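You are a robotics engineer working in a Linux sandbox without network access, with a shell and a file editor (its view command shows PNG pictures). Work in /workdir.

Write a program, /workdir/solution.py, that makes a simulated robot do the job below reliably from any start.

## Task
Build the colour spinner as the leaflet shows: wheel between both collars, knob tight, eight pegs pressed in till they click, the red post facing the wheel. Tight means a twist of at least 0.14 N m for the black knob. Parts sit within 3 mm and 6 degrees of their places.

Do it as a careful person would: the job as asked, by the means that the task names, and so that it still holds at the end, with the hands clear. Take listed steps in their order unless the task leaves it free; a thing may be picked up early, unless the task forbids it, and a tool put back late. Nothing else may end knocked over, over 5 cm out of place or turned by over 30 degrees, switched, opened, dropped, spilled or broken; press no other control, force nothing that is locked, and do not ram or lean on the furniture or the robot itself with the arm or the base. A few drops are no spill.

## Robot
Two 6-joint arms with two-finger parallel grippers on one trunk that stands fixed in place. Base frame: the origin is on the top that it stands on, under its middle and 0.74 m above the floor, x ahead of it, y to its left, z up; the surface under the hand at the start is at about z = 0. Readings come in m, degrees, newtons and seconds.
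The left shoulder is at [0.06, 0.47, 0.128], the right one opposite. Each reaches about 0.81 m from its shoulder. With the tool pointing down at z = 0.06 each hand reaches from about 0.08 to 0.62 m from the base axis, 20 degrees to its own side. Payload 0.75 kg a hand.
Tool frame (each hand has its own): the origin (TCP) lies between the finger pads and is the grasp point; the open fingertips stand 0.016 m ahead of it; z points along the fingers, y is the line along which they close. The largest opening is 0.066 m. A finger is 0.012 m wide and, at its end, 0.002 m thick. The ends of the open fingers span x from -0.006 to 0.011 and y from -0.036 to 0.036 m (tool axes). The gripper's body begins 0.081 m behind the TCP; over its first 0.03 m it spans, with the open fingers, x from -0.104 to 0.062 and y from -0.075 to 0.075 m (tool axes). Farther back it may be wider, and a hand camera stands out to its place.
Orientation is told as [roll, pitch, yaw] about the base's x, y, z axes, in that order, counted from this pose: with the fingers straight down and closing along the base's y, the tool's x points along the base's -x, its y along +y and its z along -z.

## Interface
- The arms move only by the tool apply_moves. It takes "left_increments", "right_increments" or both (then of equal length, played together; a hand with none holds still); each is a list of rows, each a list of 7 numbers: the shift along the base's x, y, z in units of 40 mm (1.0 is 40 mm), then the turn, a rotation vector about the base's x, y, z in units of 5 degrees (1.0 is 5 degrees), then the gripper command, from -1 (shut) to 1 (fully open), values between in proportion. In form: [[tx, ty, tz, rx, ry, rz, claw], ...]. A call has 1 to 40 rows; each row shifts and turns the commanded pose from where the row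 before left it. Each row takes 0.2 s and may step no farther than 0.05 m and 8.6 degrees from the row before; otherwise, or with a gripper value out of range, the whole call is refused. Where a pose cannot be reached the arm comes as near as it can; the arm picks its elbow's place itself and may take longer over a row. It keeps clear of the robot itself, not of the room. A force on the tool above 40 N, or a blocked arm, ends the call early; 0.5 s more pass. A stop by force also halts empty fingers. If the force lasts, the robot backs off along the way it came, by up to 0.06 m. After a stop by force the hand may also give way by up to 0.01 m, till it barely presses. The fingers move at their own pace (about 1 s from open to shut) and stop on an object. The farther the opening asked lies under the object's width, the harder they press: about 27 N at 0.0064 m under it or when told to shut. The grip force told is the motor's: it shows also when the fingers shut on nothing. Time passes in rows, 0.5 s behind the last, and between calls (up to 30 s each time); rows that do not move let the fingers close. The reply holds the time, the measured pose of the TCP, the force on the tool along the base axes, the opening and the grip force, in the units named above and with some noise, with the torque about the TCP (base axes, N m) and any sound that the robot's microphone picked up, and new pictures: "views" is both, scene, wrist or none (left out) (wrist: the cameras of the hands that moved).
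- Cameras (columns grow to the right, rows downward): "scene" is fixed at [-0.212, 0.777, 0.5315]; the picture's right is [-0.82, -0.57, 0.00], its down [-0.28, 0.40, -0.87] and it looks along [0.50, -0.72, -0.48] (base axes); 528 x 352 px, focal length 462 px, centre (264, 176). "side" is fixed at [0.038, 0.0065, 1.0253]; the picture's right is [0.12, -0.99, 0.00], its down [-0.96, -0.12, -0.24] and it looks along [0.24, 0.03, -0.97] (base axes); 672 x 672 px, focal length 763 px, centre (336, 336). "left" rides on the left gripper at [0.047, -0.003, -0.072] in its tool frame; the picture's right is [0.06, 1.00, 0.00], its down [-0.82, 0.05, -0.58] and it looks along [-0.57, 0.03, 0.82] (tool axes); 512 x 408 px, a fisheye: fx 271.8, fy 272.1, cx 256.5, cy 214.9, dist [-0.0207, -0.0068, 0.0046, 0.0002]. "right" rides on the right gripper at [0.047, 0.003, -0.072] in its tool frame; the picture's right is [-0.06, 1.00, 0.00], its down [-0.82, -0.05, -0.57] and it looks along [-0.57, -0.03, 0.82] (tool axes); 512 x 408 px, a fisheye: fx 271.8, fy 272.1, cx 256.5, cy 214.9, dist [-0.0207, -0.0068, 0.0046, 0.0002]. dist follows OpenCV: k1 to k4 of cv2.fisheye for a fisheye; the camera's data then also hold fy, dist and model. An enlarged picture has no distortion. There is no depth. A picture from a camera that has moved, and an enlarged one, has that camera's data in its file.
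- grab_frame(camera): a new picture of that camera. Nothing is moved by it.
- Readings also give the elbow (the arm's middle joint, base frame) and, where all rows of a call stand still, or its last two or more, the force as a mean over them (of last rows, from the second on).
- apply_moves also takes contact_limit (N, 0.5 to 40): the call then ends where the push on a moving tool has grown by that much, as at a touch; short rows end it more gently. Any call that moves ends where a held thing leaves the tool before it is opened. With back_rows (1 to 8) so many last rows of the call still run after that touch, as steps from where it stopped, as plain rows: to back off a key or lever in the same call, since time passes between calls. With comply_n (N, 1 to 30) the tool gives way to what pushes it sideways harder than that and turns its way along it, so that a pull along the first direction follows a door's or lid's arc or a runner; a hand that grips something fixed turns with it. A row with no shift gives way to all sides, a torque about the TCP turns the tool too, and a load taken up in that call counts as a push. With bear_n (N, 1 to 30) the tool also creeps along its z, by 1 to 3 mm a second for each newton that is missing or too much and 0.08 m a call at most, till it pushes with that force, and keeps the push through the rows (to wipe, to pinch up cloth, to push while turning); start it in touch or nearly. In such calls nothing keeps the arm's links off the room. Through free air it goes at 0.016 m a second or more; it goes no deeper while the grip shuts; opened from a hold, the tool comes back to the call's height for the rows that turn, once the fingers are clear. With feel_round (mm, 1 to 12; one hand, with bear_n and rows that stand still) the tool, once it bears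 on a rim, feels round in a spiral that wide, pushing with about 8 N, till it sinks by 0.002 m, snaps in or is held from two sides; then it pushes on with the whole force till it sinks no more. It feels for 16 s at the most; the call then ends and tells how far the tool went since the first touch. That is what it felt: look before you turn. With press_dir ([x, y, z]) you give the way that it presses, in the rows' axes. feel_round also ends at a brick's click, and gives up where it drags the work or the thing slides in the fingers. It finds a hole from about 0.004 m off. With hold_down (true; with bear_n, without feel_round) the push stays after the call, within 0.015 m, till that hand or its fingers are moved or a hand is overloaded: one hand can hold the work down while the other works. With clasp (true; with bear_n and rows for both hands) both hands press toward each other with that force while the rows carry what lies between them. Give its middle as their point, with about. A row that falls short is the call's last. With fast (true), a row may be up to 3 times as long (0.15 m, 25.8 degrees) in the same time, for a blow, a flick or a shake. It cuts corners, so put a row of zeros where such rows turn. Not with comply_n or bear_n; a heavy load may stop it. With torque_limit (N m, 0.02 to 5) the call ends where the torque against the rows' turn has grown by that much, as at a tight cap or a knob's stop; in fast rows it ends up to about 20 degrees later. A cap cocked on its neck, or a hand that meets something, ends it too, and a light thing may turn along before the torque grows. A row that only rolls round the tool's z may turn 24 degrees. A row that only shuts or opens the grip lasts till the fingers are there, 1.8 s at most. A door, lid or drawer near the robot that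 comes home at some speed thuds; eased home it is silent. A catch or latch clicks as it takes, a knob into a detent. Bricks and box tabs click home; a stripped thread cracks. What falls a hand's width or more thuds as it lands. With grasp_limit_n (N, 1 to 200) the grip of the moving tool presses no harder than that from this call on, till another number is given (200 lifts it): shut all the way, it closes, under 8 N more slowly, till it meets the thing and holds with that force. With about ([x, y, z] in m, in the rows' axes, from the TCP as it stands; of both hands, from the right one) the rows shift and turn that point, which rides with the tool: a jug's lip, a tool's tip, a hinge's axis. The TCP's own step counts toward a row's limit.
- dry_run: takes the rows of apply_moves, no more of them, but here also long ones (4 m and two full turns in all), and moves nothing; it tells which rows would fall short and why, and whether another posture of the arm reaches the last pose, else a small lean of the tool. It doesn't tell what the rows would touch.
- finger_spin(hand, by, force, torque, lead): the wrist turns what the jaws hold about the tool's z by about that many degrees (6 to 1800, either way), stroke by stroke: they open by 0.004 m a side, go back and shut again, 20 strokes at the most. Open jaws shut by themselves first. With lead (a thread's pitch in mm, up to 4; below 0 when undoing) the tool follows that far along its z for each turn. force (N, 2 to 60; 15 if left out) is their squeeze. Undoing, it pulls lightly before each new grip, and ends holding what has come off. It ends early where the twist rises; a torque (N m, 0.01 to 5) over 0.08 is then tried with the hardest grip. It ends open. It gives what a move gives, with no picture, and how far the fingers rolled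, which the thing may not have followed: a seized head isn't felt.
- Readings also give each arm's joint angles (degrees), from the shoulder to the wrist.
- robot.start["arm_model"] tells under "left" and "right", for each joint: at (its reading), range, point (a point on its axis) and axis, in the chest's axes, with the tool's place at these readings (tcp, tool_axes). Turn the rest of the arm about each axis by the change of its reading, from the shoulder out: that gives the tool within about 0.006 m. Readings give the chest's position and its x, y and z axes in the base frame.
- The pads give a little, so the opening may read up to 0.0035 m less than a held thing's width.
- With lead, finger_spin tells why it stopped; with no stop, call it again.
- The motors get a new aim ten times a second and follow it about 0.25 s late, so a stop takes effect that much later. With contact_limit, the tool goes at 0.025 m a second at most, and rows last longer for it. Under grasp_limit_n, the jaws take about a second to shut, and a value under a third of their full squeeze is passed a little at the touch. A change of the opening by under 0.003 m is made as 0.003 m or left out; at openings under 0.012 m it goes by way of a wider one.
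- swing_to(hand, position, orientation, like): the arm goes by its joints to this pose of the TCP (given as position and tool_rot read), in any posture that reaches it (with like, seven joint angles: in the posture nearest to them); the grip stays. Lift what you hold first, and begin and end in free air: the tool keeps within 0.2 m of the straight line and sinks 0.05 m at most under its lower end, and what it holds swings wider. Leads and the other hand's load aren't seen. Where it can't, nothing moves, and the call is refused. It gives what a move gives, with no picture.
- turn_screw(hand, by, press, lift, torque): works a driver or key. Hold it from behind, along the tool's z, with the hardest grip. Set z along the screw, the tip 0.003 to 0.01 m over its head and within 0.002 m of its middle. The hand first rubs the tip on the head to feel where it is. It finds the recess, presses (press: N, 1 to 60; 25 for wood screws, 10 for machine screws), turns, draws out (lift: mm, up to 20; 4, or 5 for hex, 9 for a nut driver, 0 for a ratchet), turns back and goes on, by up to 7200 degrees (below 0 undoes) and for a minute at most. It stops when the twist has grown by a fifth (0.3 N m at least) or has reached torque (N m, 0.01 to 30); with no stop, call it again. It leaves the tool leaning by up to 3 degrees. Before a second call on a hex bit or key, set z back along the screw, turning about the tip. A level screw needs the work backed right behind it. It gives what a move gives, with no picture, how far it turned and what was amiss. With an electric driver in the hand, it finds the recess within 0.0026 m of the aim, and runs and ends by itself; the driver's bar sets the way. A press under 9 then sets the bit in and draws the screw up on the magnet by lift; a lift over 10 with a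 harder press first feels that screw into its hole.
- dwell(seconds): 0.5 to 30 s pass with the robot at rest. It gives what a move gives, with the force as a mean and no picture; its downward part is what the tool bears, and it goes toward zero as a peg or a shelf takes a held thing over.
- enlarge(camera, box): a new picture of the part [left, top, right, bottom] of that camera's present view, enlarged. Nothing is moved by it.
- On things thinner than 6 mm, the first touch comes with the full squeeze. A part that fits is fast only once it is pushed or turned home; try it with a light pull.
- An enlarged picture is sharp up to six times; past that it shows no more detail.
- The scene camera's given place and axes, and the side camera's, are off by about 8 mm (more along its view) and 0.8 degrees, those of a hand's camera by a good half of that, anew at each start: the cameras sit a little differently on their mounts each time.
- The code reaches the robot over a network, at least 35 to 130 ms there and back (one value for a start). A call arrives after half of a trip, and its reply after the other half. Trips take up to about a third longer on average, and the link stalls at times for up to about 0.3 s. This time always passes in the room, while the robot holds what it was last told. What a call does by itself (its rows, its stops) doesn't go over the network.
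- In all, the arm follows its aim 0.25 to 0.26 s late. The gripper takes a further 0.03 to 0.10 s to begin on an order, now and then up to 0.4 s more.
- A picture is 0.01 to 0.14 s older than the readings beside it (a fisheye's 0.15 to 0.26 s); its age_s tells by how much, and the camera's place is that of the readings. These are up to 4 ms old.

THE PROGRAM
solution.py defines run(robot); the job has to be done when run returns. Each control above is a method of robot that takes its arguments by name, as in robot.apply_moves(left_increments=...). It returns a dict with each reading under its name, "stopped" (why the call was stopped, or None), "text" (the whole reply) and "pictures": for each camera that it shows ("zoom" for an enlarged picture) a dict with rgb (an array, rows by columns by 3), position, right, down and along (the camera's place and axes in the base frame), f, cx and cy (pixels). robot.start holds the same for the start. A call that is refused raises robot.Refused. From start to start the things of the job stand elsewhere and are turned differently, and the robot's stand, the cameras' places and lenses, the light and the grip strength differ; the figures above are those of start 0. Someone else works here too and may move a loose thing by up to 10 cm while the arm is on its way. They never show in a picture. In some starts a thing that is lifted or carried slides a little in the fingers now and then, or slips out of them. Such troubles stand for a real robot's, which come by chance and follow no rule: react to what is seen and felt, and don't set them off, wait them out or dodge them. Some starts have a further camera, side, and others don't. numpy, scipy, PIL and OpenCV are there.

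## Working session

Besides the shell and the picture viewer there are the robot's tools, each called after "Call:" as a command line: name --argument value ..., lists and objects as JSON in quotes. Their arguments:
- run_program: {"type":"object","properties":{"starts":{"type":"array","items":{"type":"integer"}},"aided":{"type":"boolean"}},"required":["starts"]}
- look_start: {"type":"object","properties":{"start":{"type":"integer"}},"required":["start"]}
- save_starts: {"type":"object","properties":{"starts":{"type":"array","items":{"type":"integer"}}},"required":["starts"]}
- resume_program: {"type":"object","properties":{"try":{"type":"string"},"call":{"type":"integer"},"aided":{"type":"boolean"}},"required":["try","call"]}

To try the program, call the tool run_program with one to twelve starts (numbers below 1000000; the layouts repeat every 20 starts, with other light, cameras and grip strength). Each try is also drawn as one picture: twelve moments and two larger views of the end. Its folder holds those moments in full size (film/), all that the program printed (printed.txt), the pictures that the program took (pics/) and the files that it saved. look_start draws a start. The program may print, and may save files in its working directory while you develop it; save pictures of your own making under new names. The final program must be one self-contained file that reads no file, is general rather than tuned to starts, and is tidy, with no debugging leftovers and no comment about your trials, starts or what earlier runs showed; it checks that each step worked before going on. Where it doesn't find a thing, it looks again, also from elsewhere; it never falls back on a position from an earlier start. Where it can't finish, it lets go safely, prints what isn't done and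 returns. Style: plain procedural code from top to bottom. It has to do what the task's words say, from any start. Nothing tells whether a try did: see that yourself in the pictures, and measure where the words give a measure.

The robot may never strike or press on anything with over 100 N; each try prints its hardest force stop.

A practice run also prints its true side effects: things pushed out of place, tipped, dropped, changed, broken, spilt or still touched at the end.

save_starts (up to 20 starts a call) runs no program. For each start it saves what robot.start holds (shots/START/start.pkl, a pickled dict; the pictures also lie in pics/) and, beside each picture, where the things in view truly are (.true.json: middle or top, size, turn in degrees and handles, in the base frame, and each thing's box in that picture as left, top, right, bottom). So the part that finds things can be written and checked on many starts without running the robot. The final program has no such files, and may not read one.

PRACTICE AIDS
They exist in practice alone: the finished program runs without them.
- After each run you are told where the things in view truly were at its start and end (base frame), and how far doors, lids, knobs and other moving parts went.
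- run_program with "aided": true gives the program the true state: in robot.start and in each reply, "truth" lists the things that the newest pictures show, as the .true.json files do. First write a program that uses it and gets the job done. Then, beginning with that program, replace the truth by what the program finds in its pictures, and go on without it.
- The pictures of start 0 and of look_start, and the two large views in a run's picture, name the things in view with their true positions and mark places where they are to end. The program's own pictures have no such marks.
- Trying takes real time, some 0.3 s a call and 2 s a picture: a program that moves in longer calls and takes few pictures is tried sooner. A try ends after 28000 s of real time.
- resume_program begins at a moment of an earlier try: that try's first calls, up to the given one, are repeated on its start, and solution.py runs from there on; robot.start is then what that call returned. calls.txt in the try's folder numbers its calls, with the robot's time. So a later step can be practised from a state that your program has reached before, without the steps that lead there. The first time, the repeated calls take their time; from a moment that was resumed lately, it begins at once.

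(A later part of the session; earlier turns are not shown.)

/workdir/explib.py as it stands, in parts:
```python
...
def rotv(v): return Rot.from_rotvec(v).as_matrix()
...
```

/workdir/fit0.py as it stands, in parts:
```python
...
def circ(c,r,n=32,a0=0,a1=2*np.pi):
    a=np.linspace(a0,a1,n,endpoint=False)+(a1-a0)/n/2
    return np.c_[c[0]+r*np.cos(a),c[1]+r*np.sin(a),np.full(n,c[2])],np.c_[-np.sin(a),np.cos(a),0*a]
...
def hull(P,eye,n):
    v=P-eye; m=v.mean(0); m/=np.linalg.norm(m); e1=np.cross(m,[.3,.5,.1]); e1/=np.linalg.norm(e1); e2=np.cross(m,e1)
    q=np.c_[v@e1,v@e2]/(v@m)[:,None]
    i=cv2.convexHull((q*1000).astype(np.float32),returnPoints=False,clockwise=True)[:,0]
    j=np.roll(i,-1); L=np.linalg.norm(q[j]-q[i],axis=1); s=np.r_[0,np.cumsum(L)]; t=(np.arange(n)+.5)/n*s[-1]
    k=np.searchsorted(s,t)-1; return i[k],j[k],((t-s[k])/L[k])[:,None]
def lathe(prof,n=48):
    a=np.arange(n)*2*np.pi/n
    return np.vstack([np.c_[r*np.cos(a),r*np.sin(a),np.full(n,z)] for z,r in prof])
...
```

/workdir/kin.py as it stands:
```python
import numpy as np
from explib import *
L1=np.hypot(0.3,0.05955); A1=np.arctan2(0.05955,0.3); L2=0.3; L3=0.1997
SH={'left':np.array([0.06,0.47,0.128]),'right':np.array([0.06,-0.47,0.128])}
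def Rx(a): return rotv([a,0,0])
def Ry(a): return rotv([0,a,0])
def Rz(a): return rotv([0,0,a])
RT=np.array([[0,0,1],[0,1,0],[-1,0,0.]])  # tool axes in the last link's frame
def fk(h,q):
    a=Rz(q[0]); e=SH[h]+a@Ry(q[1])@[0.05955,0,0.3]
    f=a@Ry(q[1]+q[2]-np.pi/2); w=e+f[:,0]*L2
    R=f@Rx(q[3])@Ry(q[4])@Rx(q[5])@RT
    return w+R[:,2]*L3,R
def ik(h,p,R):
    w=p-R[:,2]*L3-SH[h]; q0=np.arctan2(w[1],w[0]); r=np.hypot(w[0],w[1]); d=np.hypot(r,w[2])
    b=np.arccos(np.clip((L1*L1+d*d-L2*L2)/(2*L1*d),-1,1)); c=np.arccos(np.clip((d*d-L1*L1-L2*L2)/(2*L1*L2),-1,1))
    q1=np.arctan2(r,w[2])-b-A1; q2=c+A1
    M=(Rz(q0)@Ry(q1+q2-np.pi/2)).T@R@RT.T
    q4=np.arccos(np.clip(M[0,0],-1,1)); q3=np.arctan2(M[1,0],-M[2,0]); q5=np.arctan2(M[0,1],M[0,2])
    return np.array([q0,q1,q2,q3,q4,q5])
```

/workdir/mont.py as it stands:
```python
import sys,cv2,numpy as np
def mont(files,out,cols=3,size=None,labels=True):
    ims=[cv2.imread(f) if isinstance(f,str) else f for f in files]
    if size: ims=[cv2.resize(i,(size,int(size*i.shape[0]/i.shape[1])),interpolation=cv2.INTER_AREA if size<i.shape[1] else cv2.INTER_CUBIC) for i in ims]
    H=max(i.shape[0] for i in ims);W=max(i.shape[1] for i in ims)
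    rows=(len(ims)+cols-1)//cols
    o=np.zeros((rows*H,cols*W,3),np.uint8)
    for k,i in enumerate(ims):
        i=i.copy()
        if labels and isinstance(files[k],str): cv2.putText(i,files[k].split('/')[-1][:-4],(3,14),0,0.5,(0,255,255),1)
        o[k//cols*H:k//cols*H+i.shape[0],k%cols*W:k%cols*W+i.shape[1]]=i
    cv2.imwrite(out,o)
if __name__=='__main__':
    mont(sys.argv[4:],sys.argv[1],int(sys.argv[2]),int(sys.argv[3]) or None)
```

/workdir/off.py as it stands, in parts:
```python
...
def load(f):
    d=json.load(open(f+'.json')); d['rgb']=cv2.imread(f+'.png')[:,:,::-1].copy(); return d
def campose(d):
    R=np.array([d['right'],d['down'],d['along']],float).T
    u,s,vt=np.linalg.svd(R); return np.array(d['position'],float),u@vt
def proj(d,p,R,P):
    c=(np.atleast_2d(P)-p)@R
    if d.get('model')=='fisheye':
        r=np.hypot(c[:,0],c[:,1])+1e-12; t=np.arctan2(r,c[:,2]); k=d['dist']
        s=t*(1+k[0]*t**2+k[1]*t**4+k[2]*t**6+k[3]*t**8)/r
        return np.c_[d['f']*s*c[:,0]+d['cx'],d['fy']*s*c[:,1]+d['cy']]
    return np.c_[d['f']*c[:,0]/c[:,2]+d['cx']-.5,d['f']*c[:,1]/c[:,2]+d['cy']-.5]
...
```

```bash
cd /workdir; python3 -c "
from kin import *
np.set_printoptions(precision=2,suppress=True,linewidth=200)
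for st in (0,2,6,13):
  out,pics,tr=pickle.load(open(f'runs/006_start{st}/data.pkl','rb'))
  for h in ('right','left'):
    E=[d for d in out if d[1]==h and d[0]=='A']; e=np.degrees([d[2][-1]-d[3] for d in E])
    P=np.array([fk(h,d[3])[0]-fk(h,d[2][-1])[0] for d in E])*1000
    a,b=e[1:12],e[13:]
    print(st,h[0],'mid',(a.mean(0)+b.mean(0))/2,'half',abs(a.mean(0)-b.mean(0))/2,'sd',(a.std(0)+b.std(0))/2,'tcp sd',(P[1:12].std(0)+P[13:].std(0))/2)
out,pics,tr=pickle.load(open(f'runs/006_start2/data.pkl','rb'))
E=[d for d in out if d[1]=='right' and d[0]=='B']
for a,b in zip(E,E[1:]): print(np.degrees(b[2][-1]-b[3]),np.degrees(b[3]-a[3]),b[4],b[5])
"
```

```text
0 r mid [ 0.05 -1.14 -0.74 -0.03 -0.08  0.04] half [0.22 0.75 0.47 0.19 0.2  0.22] sd [0.16 0.24 0.37 0.17 0.21 0.27] tcp sd [1.21 1.08 0.86]
0 l mid [ 0.06 -0.53 -0.58 -0.03 -0.02  0.06] half [0.34 0.43 0.55 0.21 0.14 0.4 ] sd [0.11 0.14 0.13 0.12 0.14 0.15] tcp sd [0.59 0.46 0.54]
2 r mid [ 0.07 -1.12 -0.7  -0.02 -0.12  0.12] half [0.31 0.78 0.64 0.13 0.21 0.32] sd [0.12 0.17 0.25 0.19 0.16 0.18] tcp sd [0.72 0.93 0.47]
2 l mid [-0.   -0.54 -0.57 -0.05 -0.03  0.01] half [0.31 0.39 0.48 0.11 0.14 0.41] sd [0.22 0.11 0.12 0.11 0.12 0.32] tcp sd [0.74 0.69 0.5 ]
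6 r mid [-0.01 -1.13 -0.67  0.05 -0.11 -0.03] half [0.17 0.76 0.6  0.15 0.19 0.27] sd [0.08 0.21 0.39 0.12 0.3  0.16] tcp sd [0.73 0.83 0.58]
6 l mid [ 0.01 -0.54 -0.57  0.02 -0.02  0.01] half [0.35 0.47 0.58 0.17 0.16 0.35] sd [0.14 0.17 0.16 0.11 0.12 0.2 ] tcp sd [0.56 0.76 0.56]
13 r mid [ 0.05 -1.17 -0.76 -0.03  0.02  0.1 ] half [0.1  0.79 0.56 0.21 0.11 0.23] sd [0.11 0.23 0.34 0.13 0.27 0.2 ] tcp sd [0.75 0.85 1.02]
13 l mid [ 0.01 -0.64 -0.46 -0.06 -0.07 -0.01] half [0.21 0.43 0.46 0.21 0.07 0.17] sd [0.17 0.13 0.16 0.11 0.15 0.24] tcp sd [0.62 0.69 0.46]
[-0.28 -1.67 -0.21  0.   -0.39  0.02] [0. 0. 0. 0. 0. 0.] [1.1, 3.0, -0.2] [-0.04, -0.03, -0.04]
[-0.24 -1.58 -0.27  0.11 -0.35  0.07] [ 0.   -0.   -0.02 -0.    0.02  0.  ] [0.5, 1.9, 0.2] [-0.02, 0.04, -0.01]
[-0.17 -1.46 -0.39  0.21 -0.18  0.14] [-0.02 -0.03  0.05  0.01 -0.12 -0.02] [2.0, 3.0, 0.6] [-0.05, 0.0, -0.02]
[-0.16 -1.39 -0.43  0.35 -0.46  0.15] [ 0.03  0.01 -0.04 -0.03  0.33  0.04] [0.2, -0.1, -0.1] [0.02, -0.04, 0.05]
[-0.11 -1.32 -0.43  0.16 -0.28 -0.02] [-0.01  0.02 -0.08  0.29 -0.13  0.21] [0.3, 1.8, -0.5] [-0.05, -0.01, 0.08]
[-0.03 -1.2  -0.57  0.14 -0.09  0.13] [-0.03 -0.02  0.06  0.13 -0.14 -0.1 ] [1.6, 1.1, -0.6] [-0.08, -0.01, 0.07]
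[ 0.02 -1.09 -0.67  0.25 -0.03  0.19] [-0.01 -0.02  0.03  0.   -0.01 -0.01] [1.3, 1.7, -0.1] [-0.01, 0.0, 0.06]
[ 0.03 -1.   -0.76  0.34  0.13  0.03] [ 0.03 -0.01  0.02  0.01 -0.11  0.21] [0.6, 0.2, 0.1] [-0.01, -0.04, 0.03]
[ 0.09 -0.89 -0.84 -0.1  -0.25  0.09] [-0.01 -0.02  0.    0.55  0.43 -0.01] [-0.8, -2.1, -0.5] [0.08, -0.03, 0.03]
[ 0.12 -0.74 -1.    0.02 -0.17  0.13] [ 0.01 -0.05  0.08 -0.01 -0.03  0.01] [-0.6, -3.1, -0.6] [-0.01, 0.01, 0.0]
[ 0.16 -0.67 -1.03  0.13 -0.15  0.17] [ 0.01  0.02 -0.04 -0.    0.03  0.01] [-0.6, -1.7, -0.6] [-0.01, -0.01, 0.01]
[ 0.24 -0.61 -1.03  0.11 -0.14  0.32] [-0.03  0.04 -0.07  0.13  0.04 -0.09] [-1.5, -3.0, -1.5] [-0.02, -0.03, 0.06]
[ 0.28 -0.54 -1.06  0.22 -0.12  0.36] [ 0.01  0.02 -0.04 -0.    0.03  0.01] [-2.0, -2.9, -1.1] [-0.04, -0.04, 0.06]
[ 0.32 -0.56 -0.93 -0.03 -0.28  0.4 ] [ 0.01  0.11 -0.21  0.36  0.21  0.02] [-1.9, -5.1, -1.3] [0.02, -0.08, 0.01]
[ 0.35 -0.65 -0.63  0.09 -0.42  0.42] [ 0.01  0.18 -0.38 -0.01  0.2   0.02] [-1.1, -5.1, -1.6] [0.01, -0.08, 0.01]
[ 0.38 -0.61 -0.7   0.25 -0.32  0.34] [ 0.02  0.05 -0.01 -0.05 -0.05  0.13] [-1.3, -3.7, -1.4] [0.0, -0.03, 0.02]
[ 0.39 -0.52 -0.74  0.01 -0.41  0.35] [ 0.03 -0.   -0.03  0.35  0.14  0.04] [-1.3, -3.8, -1.0] [0.04, -0.07, 0.04]
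[ 0.46 -0.47 -0.78 -0.01 -0.35  0.49] [-0.03  0.04 -0.03  0.13 -0.01 -0.09] [-1.1, -3.4, -0.2] [-0.07, -0.02, 0.0]
[ 0.39 -0.38 -0.87  0.15 -0.29  0.4 ] [ 0.12 -0.    0.01 -0.05 -0.01  0.14] [-0.9, -2.3, -0.8] [-0.08, -0.01, 0.03]
[ 0.4  -0.44 -0.95 -0.17 -0.18  0.37] [ 0.03  0.15  0.01  0.43 -0.07  0.09] [-1.0, -2.8, -1.0] [-0.05, -0.02, 0.03]
[ 0.43 -0.43 -0.96 -0.05 -0.11  0.39] [ 0.02  0.08 -0.07 -0.01 -0.01  0.02] [-1.1, -3.5, -0.9] [-0.05, 0.0, 0.0]
[ 0.44 -0.38 -1.08  0.07  0.01  0.41] [ 0.03  0.03  0.05 -0.01 -0.08  0.03] [-1.0, -3.1, -0.7] [-0.03, -0.02, 0.05]
[ 0.42 -0.33 -1.08 -0.16  0.03  0.38] [ 0.06  0.04 -0.08  0.34  0.03  0.08] [-1.0, -2.9, -1.1] [-0.01, -0.08, 0.03]
[ 0.33 -0.54 -0.9  -0.21 -0.13  0.22] [ 0.02  0.07 -0.06 -0.12  0.09  0.08] [-0.6, -4.5, -0.7] [0.04, 0.04, 0.05]
[ 0.26 -0.64 -0.85 -0.39 -0.19  0.15] [ 0.   -0.05  0.07  0.   -0.03 -0.  ] [-0.9, -3.6, -0.9] [0.05, -0.04, -0.01]
[ 0.16 -0.82 -0.62 -0.11 -0.34  0.09] [ 0.03  0.04 -0.11 -0.46  0.07 -0.02] [-0.6, -1.8, -0.7] [-0.02, 0.02, 0.03]
[ 0.08 -0.98 -0.46 -0.28 -0.45  0.  ] [ 0.01  0.02 -0.04 -0.    0.03  0.01] [-0.2, -2.1, -1.0] [0.03, -0.03, 0.0]
[ 0.08 -1.12 -0.32 -0.18 -0.55 -0.06] [-0.06 -0.   -0.02 -0.27  0.02 -0.02] [-0.6, -1.1, -0.5] [0.01, 0.04, -0.01]
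[-0.04 -1.28 -0.28 -0.23 -0.13 -0.24] [ 0.05  0.02  0.08 -0.13 -0.5   0.1 ] [1.0, 3.6, 0.2] [-0.02, 0.07, -0.01]
[-0.09 -1.38 -0.22 -0.16 -0.19 -0.23] [-0.03 -0.04  0.06 -0.25 -0.02 -0.09] [0.6, 2.9, 0.3] [0.05, 0.01, 0.0]
[-0.16 -1.53 -0.09 -0.34 -0.38 -0.31] [-0.    0.   -0.01 -0.    0.11 -0.  ] [0.4, 1.6, 0.3] [0.04, -0.01, -0.03]
[-0.26 -1.66  0.02 -0.2  -0.66 -0.49] [ 0.03 -0.01  0.   -0.32  0.2   0.1 ] [-0.2, 1.7, -1.0] [0.08, 0.02, -0.07]
[-0.27 -1.78  0.01 -0.27 -0.34 -0.37] [-0.07 -0.03  0.13 -0.1  -0.41 -0.2 ] [1.3, 4.7, 0.6] [-0.01, 0.06, -0.06]
[-0.2  -1.89  0.04 -0.39 -0.36 -0.34] [-0.14 -0.03  0.09 -0.05 -0.06 -0.11] [2.2, 3.2, 0.2] [0.02, 0.03, -0.06]
[-0.29 -1.82 -0.24 -0.27 -0.05 -0.5 ] [ 0.02 -0.21  0.4  -0.3  -0.39  0.08] [1.4, 4.9, 0.7] [-0.03, 0.04, -0.06]
[-0.11 -1.8  -0.26 -0.48 -0.15 -0.24] [-0.25 -0.16  0.14  0.04  0.03 -0.34] [1.9, 4.4, 0.1] [-0.07, 0.05, -0.04]
[-0.18 -1.93 -0.16  0.02 -0.31 -0.38] [-0.   -0.02  0.02 -0.68  0.08  0.07] [1.1, 3.3, 0.6] [0.05, 0.04, -0.02]
[-0.27 -2.05 -0.05 -0.14 -0.59 -0.48] [ 0.02 -0.02  0.01 -0.01  0.2   0.02] [1.7, 3.0, -0.5] [0.07, -0.01, 0.02]
[-0.33 -2.16  0.03 -0.14 -0.66 -0.55] [-0.01 -0.04  0.04 -0.18 -0.01 -0.01] [0.4, 3.3, -1.4] [0.04, -0.01, -0.03]
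```

```bash
cd /workdir; cat > ds.py <<'EOF'
from fit0 import *
from kin import *
from mont import mont
def dataset(st,run='006'):
    out,pics,tr=pickle.load(open(f'runs/{run}_start{st}/data.pkl','rb')); V=[]
    for h,d,png,r,cmd in pics:
        d=dict(d); d['rgb']=cv2.imdecode(png,1)[:,:,::-1].copy(); d['h']=h; d['r']=r; d['cmd']=cmd; V.append(d)
    return V,tr
STS=[0,1,2,3,5,6,9,10,13,16]
EOF
python3 -c "
from ds import *
I=[]
for st in STS:
    V,tr=dataset(st); I+=[V[i]['rgb'][:,:,::-1] for i in (0,4,10,15,18,20)]
mont(I,'v/a.png',6,300)
"
```

```text
(no output)
```

View /workdir/v/a.png

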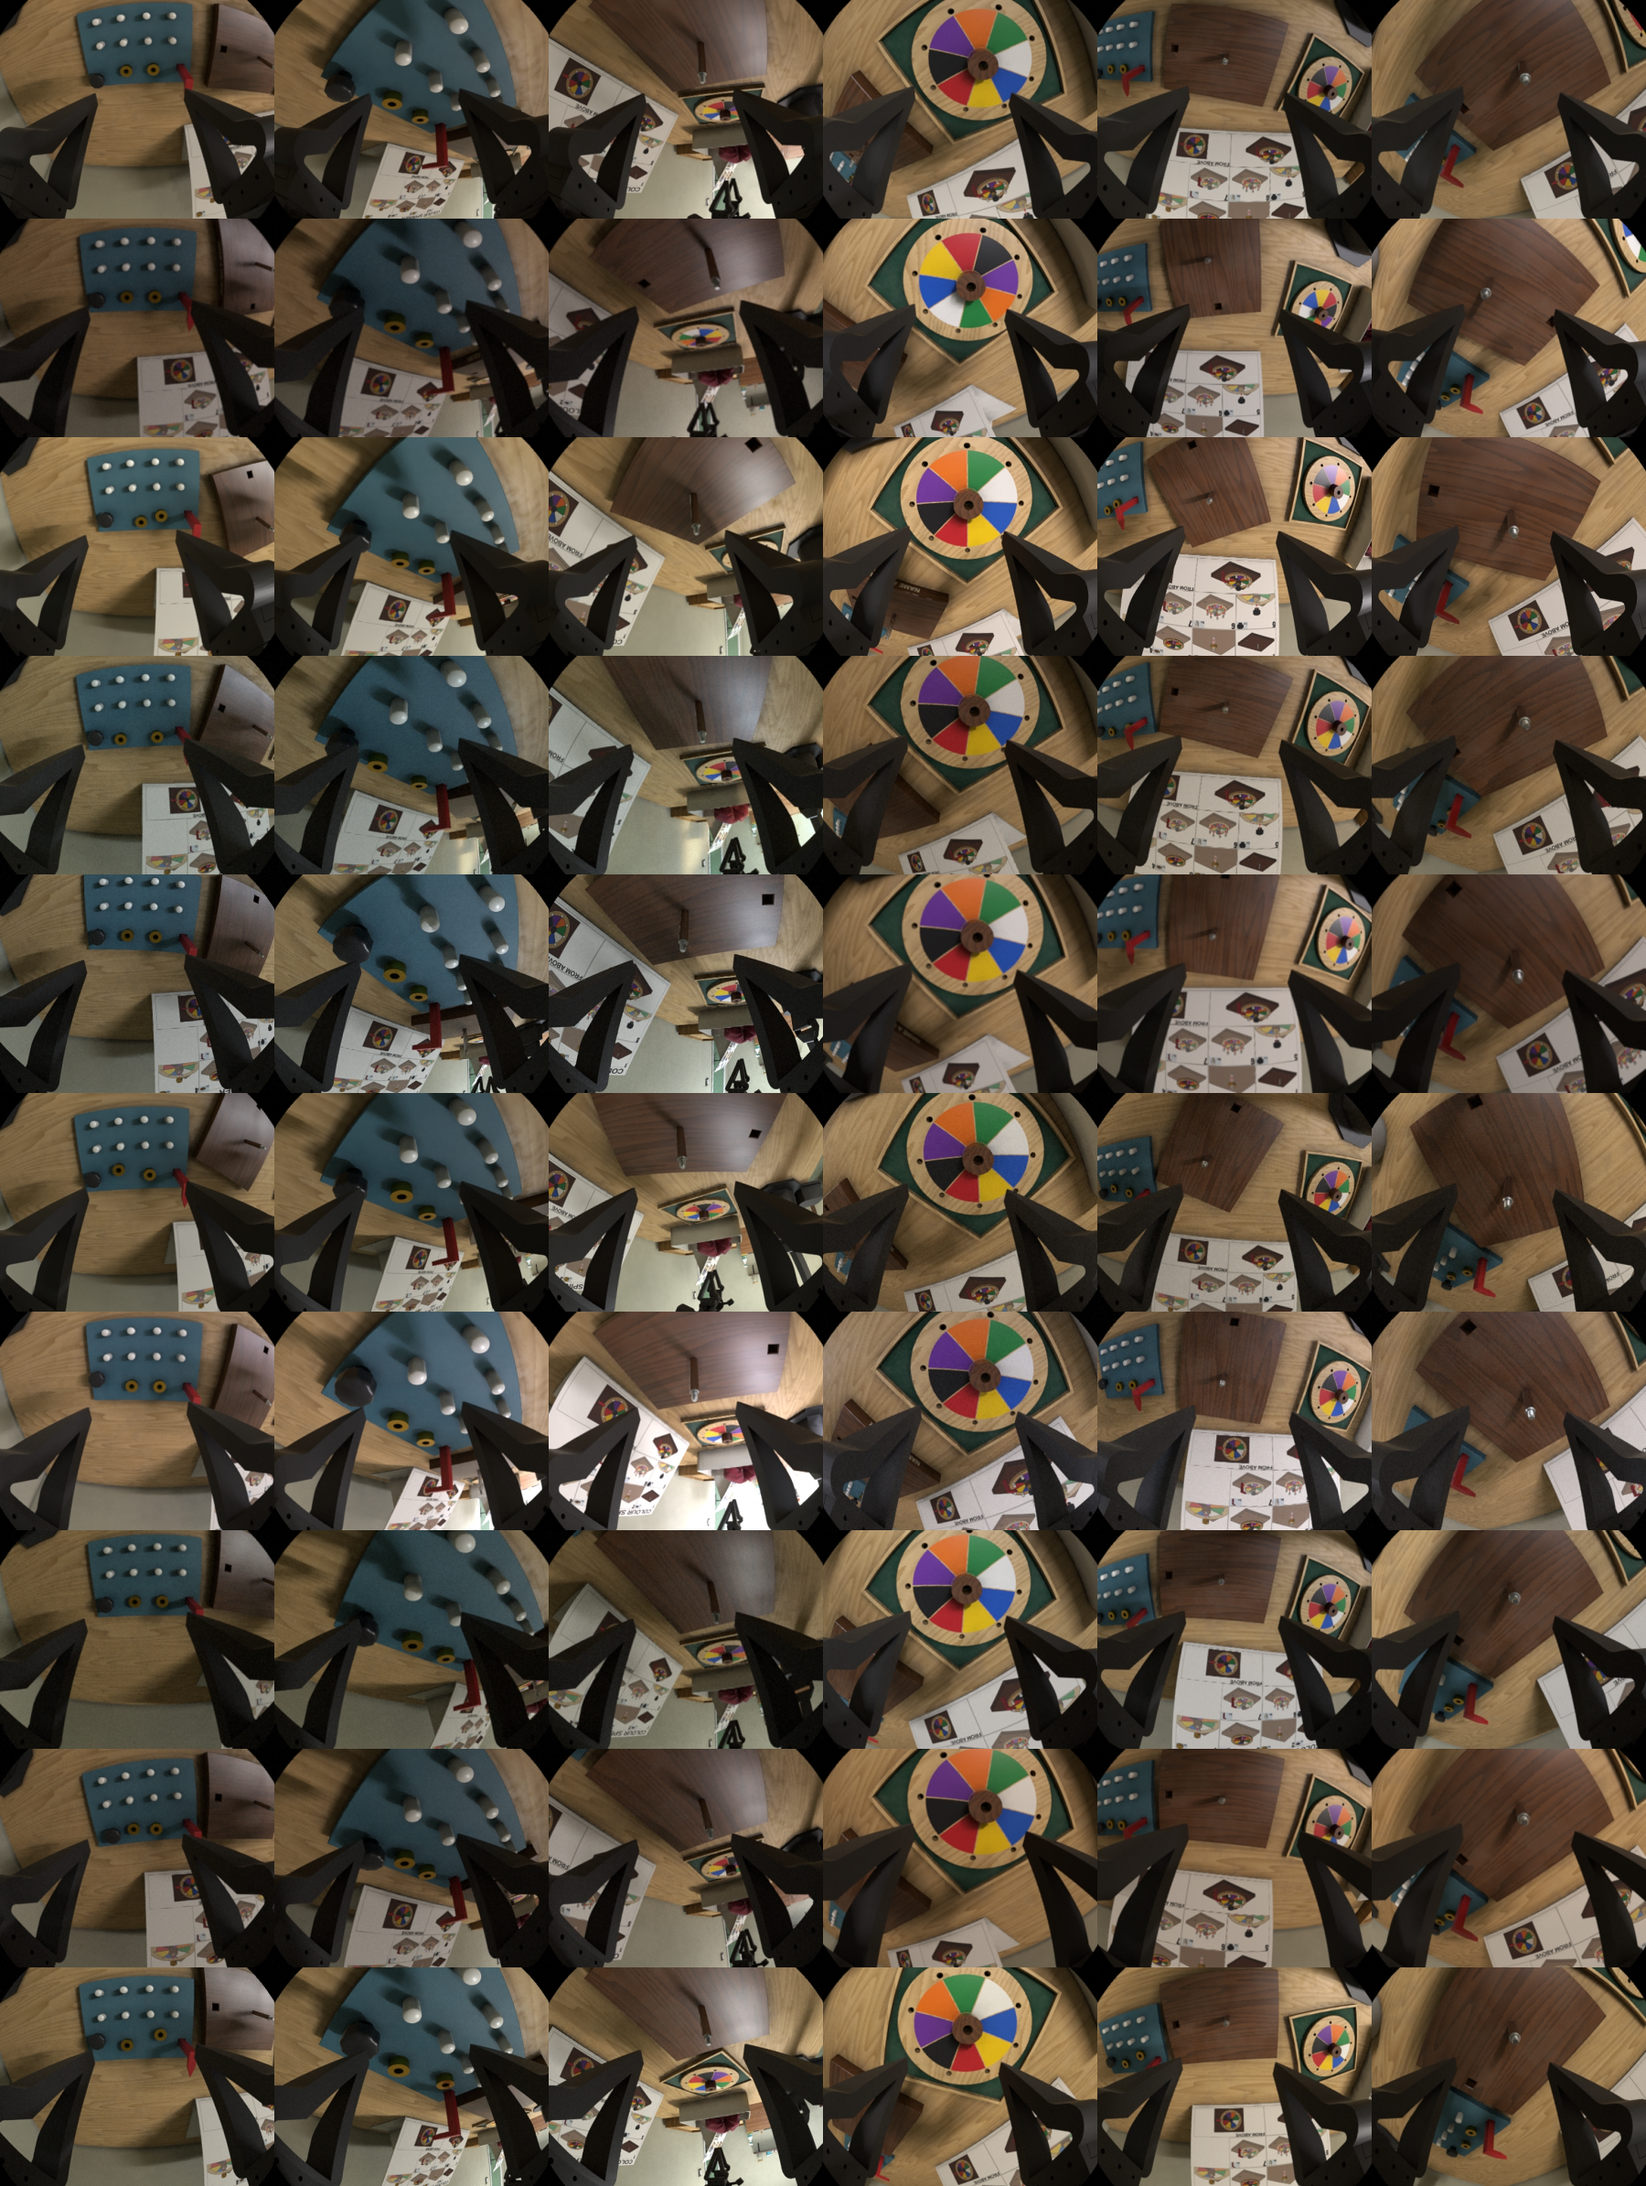

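```bash
cd /workdir; cat > t2.py <<'EOF'
from ds import *
import sys
def box(sx,sy,z0,z1): return np.array([[x*sx/2,y*sy/2,z] for x in(-1,1) for y in(-1,1) for z in(z0,z1)])
PEG=lathe([(0,.0065),(.0165,.0065),(.018,.0057),(.0194,.0035),(.02,.0005)],32)
def hl(P,eye,n,st,key):
    if key not in st: st[key]=hull(P,eye,n)
    i,j,t=st[key]; T=P[j]-P[i]; return P[i]+t*T,T/np.linalg.norm(T,axis=1)[:,None]
def place(P,c,yaw): return P@Rz(yaw).T+np.r_[c[:2],0]
def world(tr):
    W={}
    for t in tr:
        if 'yaw' in t: W.setdefault(t['name'],[]).append(np.r_[t['centre'][:2],np.radians(t['yaw'])])
    if 'peg board' not in W:
        p=W['red marker post'][0]; W['peg board']=[np.r_[p[:2]+[-.068,-.087],-np.pi/2]]
    return np.r_[W['peg board'][0],W['spindle base'][0],W['colour wheel'][0]]
S0=np.array([.022,-.02,.09,.0175,.0693,.063,.0165,.00345,-.010,-.058,.045])
def scene(w,S,eye,st):
    L=[];K,B,W=w[:3],w[3:6],w[6:9]
    L.append(hl(place(box(.22,.17,0,.014),K,K[2]),eye,120,st,'k'))
    for i in range(8):
        c=place(np.array([[(i%4-1.5)*S[10],S[8+i//4],0]]),K,K[2])[0]+[0,0,.014]
        L.append(hl(PEG+c,eye,16,st,i))
    L.append(hl(place(box(.23,.19,0,S[0]),B,B[2]),eye,140,st,'b'))
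    c=place(np.array([[S[1],0,0]]),B,B[2])[0]
    L.append(hl(lathe([(.079,.005),(.080,.004),(.090,.003),(.091,.002)],24)+c,eye,20,st,'s'))
    q=place(np.array([[S[2]+a*S[3]/2,b*S[3]/2,S[0]] for a,b in((1,1),(-1,1),(-1,-1),(1,-1))]),B,B[2])
    L+=[seg(q[k],q[k-1],4) for k in range(4)]
    c=np.r_[W[:2],S[6]]
    for k in range(8):
        a=W[2]+k*np.pi/4
        L+=[circ(c+S[4]*np.array([np.cos(a),np.sin(a),0]),S[7],8),circ(c,S[5],6,a+.06,a+np.pi/4-.06)]
    L+=[circ(np.r_[W[:2],.038],.016,20),circ(np.r_[W[:2],.038],.0051,10),circ(c-[0,0,.0005],.085,50)]
    return cat(L)
def fmask(d):
    g=cv2.GaussianBlur(d['rgb'].astype(np.float32),(0,0),1.5); mx=g.max(2); mn=g.min(2)
    m=((mx<70)&(mx-mn<.3*mx+4)).astype(np.uint8); m[:135]=0
    m=cv2.morphologyEx(m,cv2.MORPH_OPEN,np.ones((5,5),np.uint8))
    yy,xx=np.mgrid[:408,:512]; m[np.hypot(xx-256.5,yy-214.9)>268]=1
    return cv2.dilate(m,np.ones((9,9),np.uint8))
def toolcorr(d,y):
    p,R=campose(d); return p+R@y[:3],R@rotv(y[3:6])
def coarse(d,w,y,rng):
    g=np.log(cv2.GaussianBlur(d['rgb'].astype(np.float32),(0,0),1)+8)
    F=np.dstack([g[...,2]-g[...,0],2*(g[...,0]+g[...,2]-2*g[...,1]),.4*g[...,1]])
    P,T=scene(w,S0,toolcorr(d,y)[0],{})
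    for blur,sp in ((8,1),(5,.45),(3,.2),(2,.08)):
        b=cv2.GaussianBlur(F,(0,0),blur); gx=cv2.Sobel(b,-1,1,0);gy=cv2.Sobel(b,-1,0,1)
        def sc(y):
            p,R=toolcorr(d,y); uv=proj(d,p,R,P); t=proj(d,p,R,P+1e-4*T)-uv; t/=np.linalg.norm(t,axis=1)[:,None]+1e-12
            ok=(uv[:,0]>0)&(uv[:,1]>0)&(uv[:,0]<511)&(uv[:,1]<407); u=uv[ok].round().astype(int); t=t[ok]
            v=np.linalg.norm(gx[u[:,1],u[:,0]]*t[:,1:]-gy[u[:,1],u[:,0]]*t[:,:1],axis=1)*blur
            return (np.minimum(v,2)*(d['mask'][u[:,1],u[:,0]]==0)).sum()
        mu=y; sd=np.r_[[.005]*3,[.05]*3]*sp
        for it in range(5):
            Y=mu+sd*rng.normal(size=(150,6)); s=np.array([sc(v) for v in Y]); e=Y[np.argsort(-s)[:15]]; mu=e.mean(0); sd=.6*e.std(0)+.4*sd
        y=mu
    return y
if __name__=='__main__':
  rng=np.random.default_rng(0); res={}
  for st in map(int,sys.argv[1:]):
    V,tr=dataset(st); w=world(tr); I=[]; Y=np.zeros((len(V),6))
    for order in (range(13),[18,19,20,21,22,23,24,13,14,15,16,17]):
      y=None
      for i in order:
        d=V[i]; d['mask']=fmask(d)
        y=coarse(d,w,np.zeros(6),rng) if y is None else y0
        def model(x,_,s): p,R=toolcorr(d,x); return (p,R)+scene(w,S0,p,s)
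        y,s,ims=fit([d],model,y,[.005]*3+[.04]*3,reaches=(14,10,7,5,3,2),thr=8)
        if i in(0,18) or s[2]>.6: y0=y
        Y[i]=y; print(st,i,d['h'][0],y[:3]*1000,np.degrees(y[3:]),s[0],'%.2f %.2f'%s[1:]); I.append(ims[0])
    pickle.dump(Y,open(f'v/Y{st}.pkl','wb'))
    mont([I[i] for i in (0,4,10,13,15,19)],f'v/f{st}.png',3,660)
EOF
time python3 t2.py 0
```

```text
0 0 r [10.93 -9.08 -8.41] [-5.6  -1.06  1.49] 306 0.19 0.88
0 1 r [ 9.03 -8.72 -7.88] [-5.32 -0.34  0.58] 257 0.22 0.87
0 2 r [ 27.47  -5.22 -12.56] [-2.99 -5.78 -1.36] 74 0.39 0.58
0 3 r [ 6.26  2.19 -6.23] [-2.55  0.93 -2.06] 261 0.43 0.56
0 4 r [ 9.59  1.34 -6.9 ] [-2.79 -0.05 -3.21] 135 0.30 0.74
0 5 r [10.01  0.23 -4.78] [-3.11  0.29 -2.62] 213 0.29 0.74
0 6 r [ 8.48  0.36 -6.93] [-3.09 -0.99 -2.98] 182 0.34 0.69
0 7 r [ 25.18  11.67 -14.9 ] [-0.29 -4.93 -6.29] 240 0.68 0.46
0 8 r [ 7.16 -6.47 -9.15] [-3.99 -0.98 -2.91] 117 0.46 0.56
0 9 r [15.07  0.75 -1.62] [-3.3  -3.64 -1.72] 239 0.22 0.82
0 10 r [13.98 -1.05 -3.59] [-3.33 -1.85 -2.46] 209 0.18 0.91
0 11 r [16.47 -1.66 -2.35] [-3.41 -1.74 -2.79] 197 0.23 0.82
0 12 r [21.64 -7.14 -6.41] [-5.45 -2.07 -2.93] 140 0.14 0.76
0 18 l [ 5.04 22.17  1.99] [ 6.24 -2.18  1.79] 216 0.93 0.34
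0 19 l [ 1.1   3.05 -2.03] [ 0.5  -1.34  5.25] 98 0.81 0.44
0 20 l [-2.08  6.56 -3.9 ] [ 1.22 -0.83  3.44] 75 0.78 0.44
0 21 l [10.23 32.72  4.6 ] [10.1  -1.19 -0.88] 106 0.38 0.58
0 22 l [ 2.9  29.66 -4.09] [ 8.57 -2.58  0.35] 88 0.85 0.38
0 23 l [14.67 10.23  2.15] [ 2.02 -3.96 -1.54] 91 0.77 0.38
0 24 l [-3.4  -2.05 -1.71] [-0.44  1.75 -7.18] 169 0.16 0.84
0 13 l [-6.81 -1.6  -2.02] [ 0.23  1.7  -6.18] 245 0.18 0.91
0 14 l [-6.04 -0.62 -0.72] [ 0.34  2.15 -6.59] 183 0.16 0.95
0 15 l [-7.64 -0.5   0.34] [-0.82  2.38 -6.52] 292 0.24 0.80
0 16 l [-4.99 -0.03 -1.57] [ 1.45  2.54 -6.1 ] 181 0.15 0.96
0 17 l [-5.98 -0.14 -0.95] [ 0.02  2.82 -6.68] 191 0.20 0.93
real	0m11.511s
user	0m11.501s
sys	0m0.156s
```

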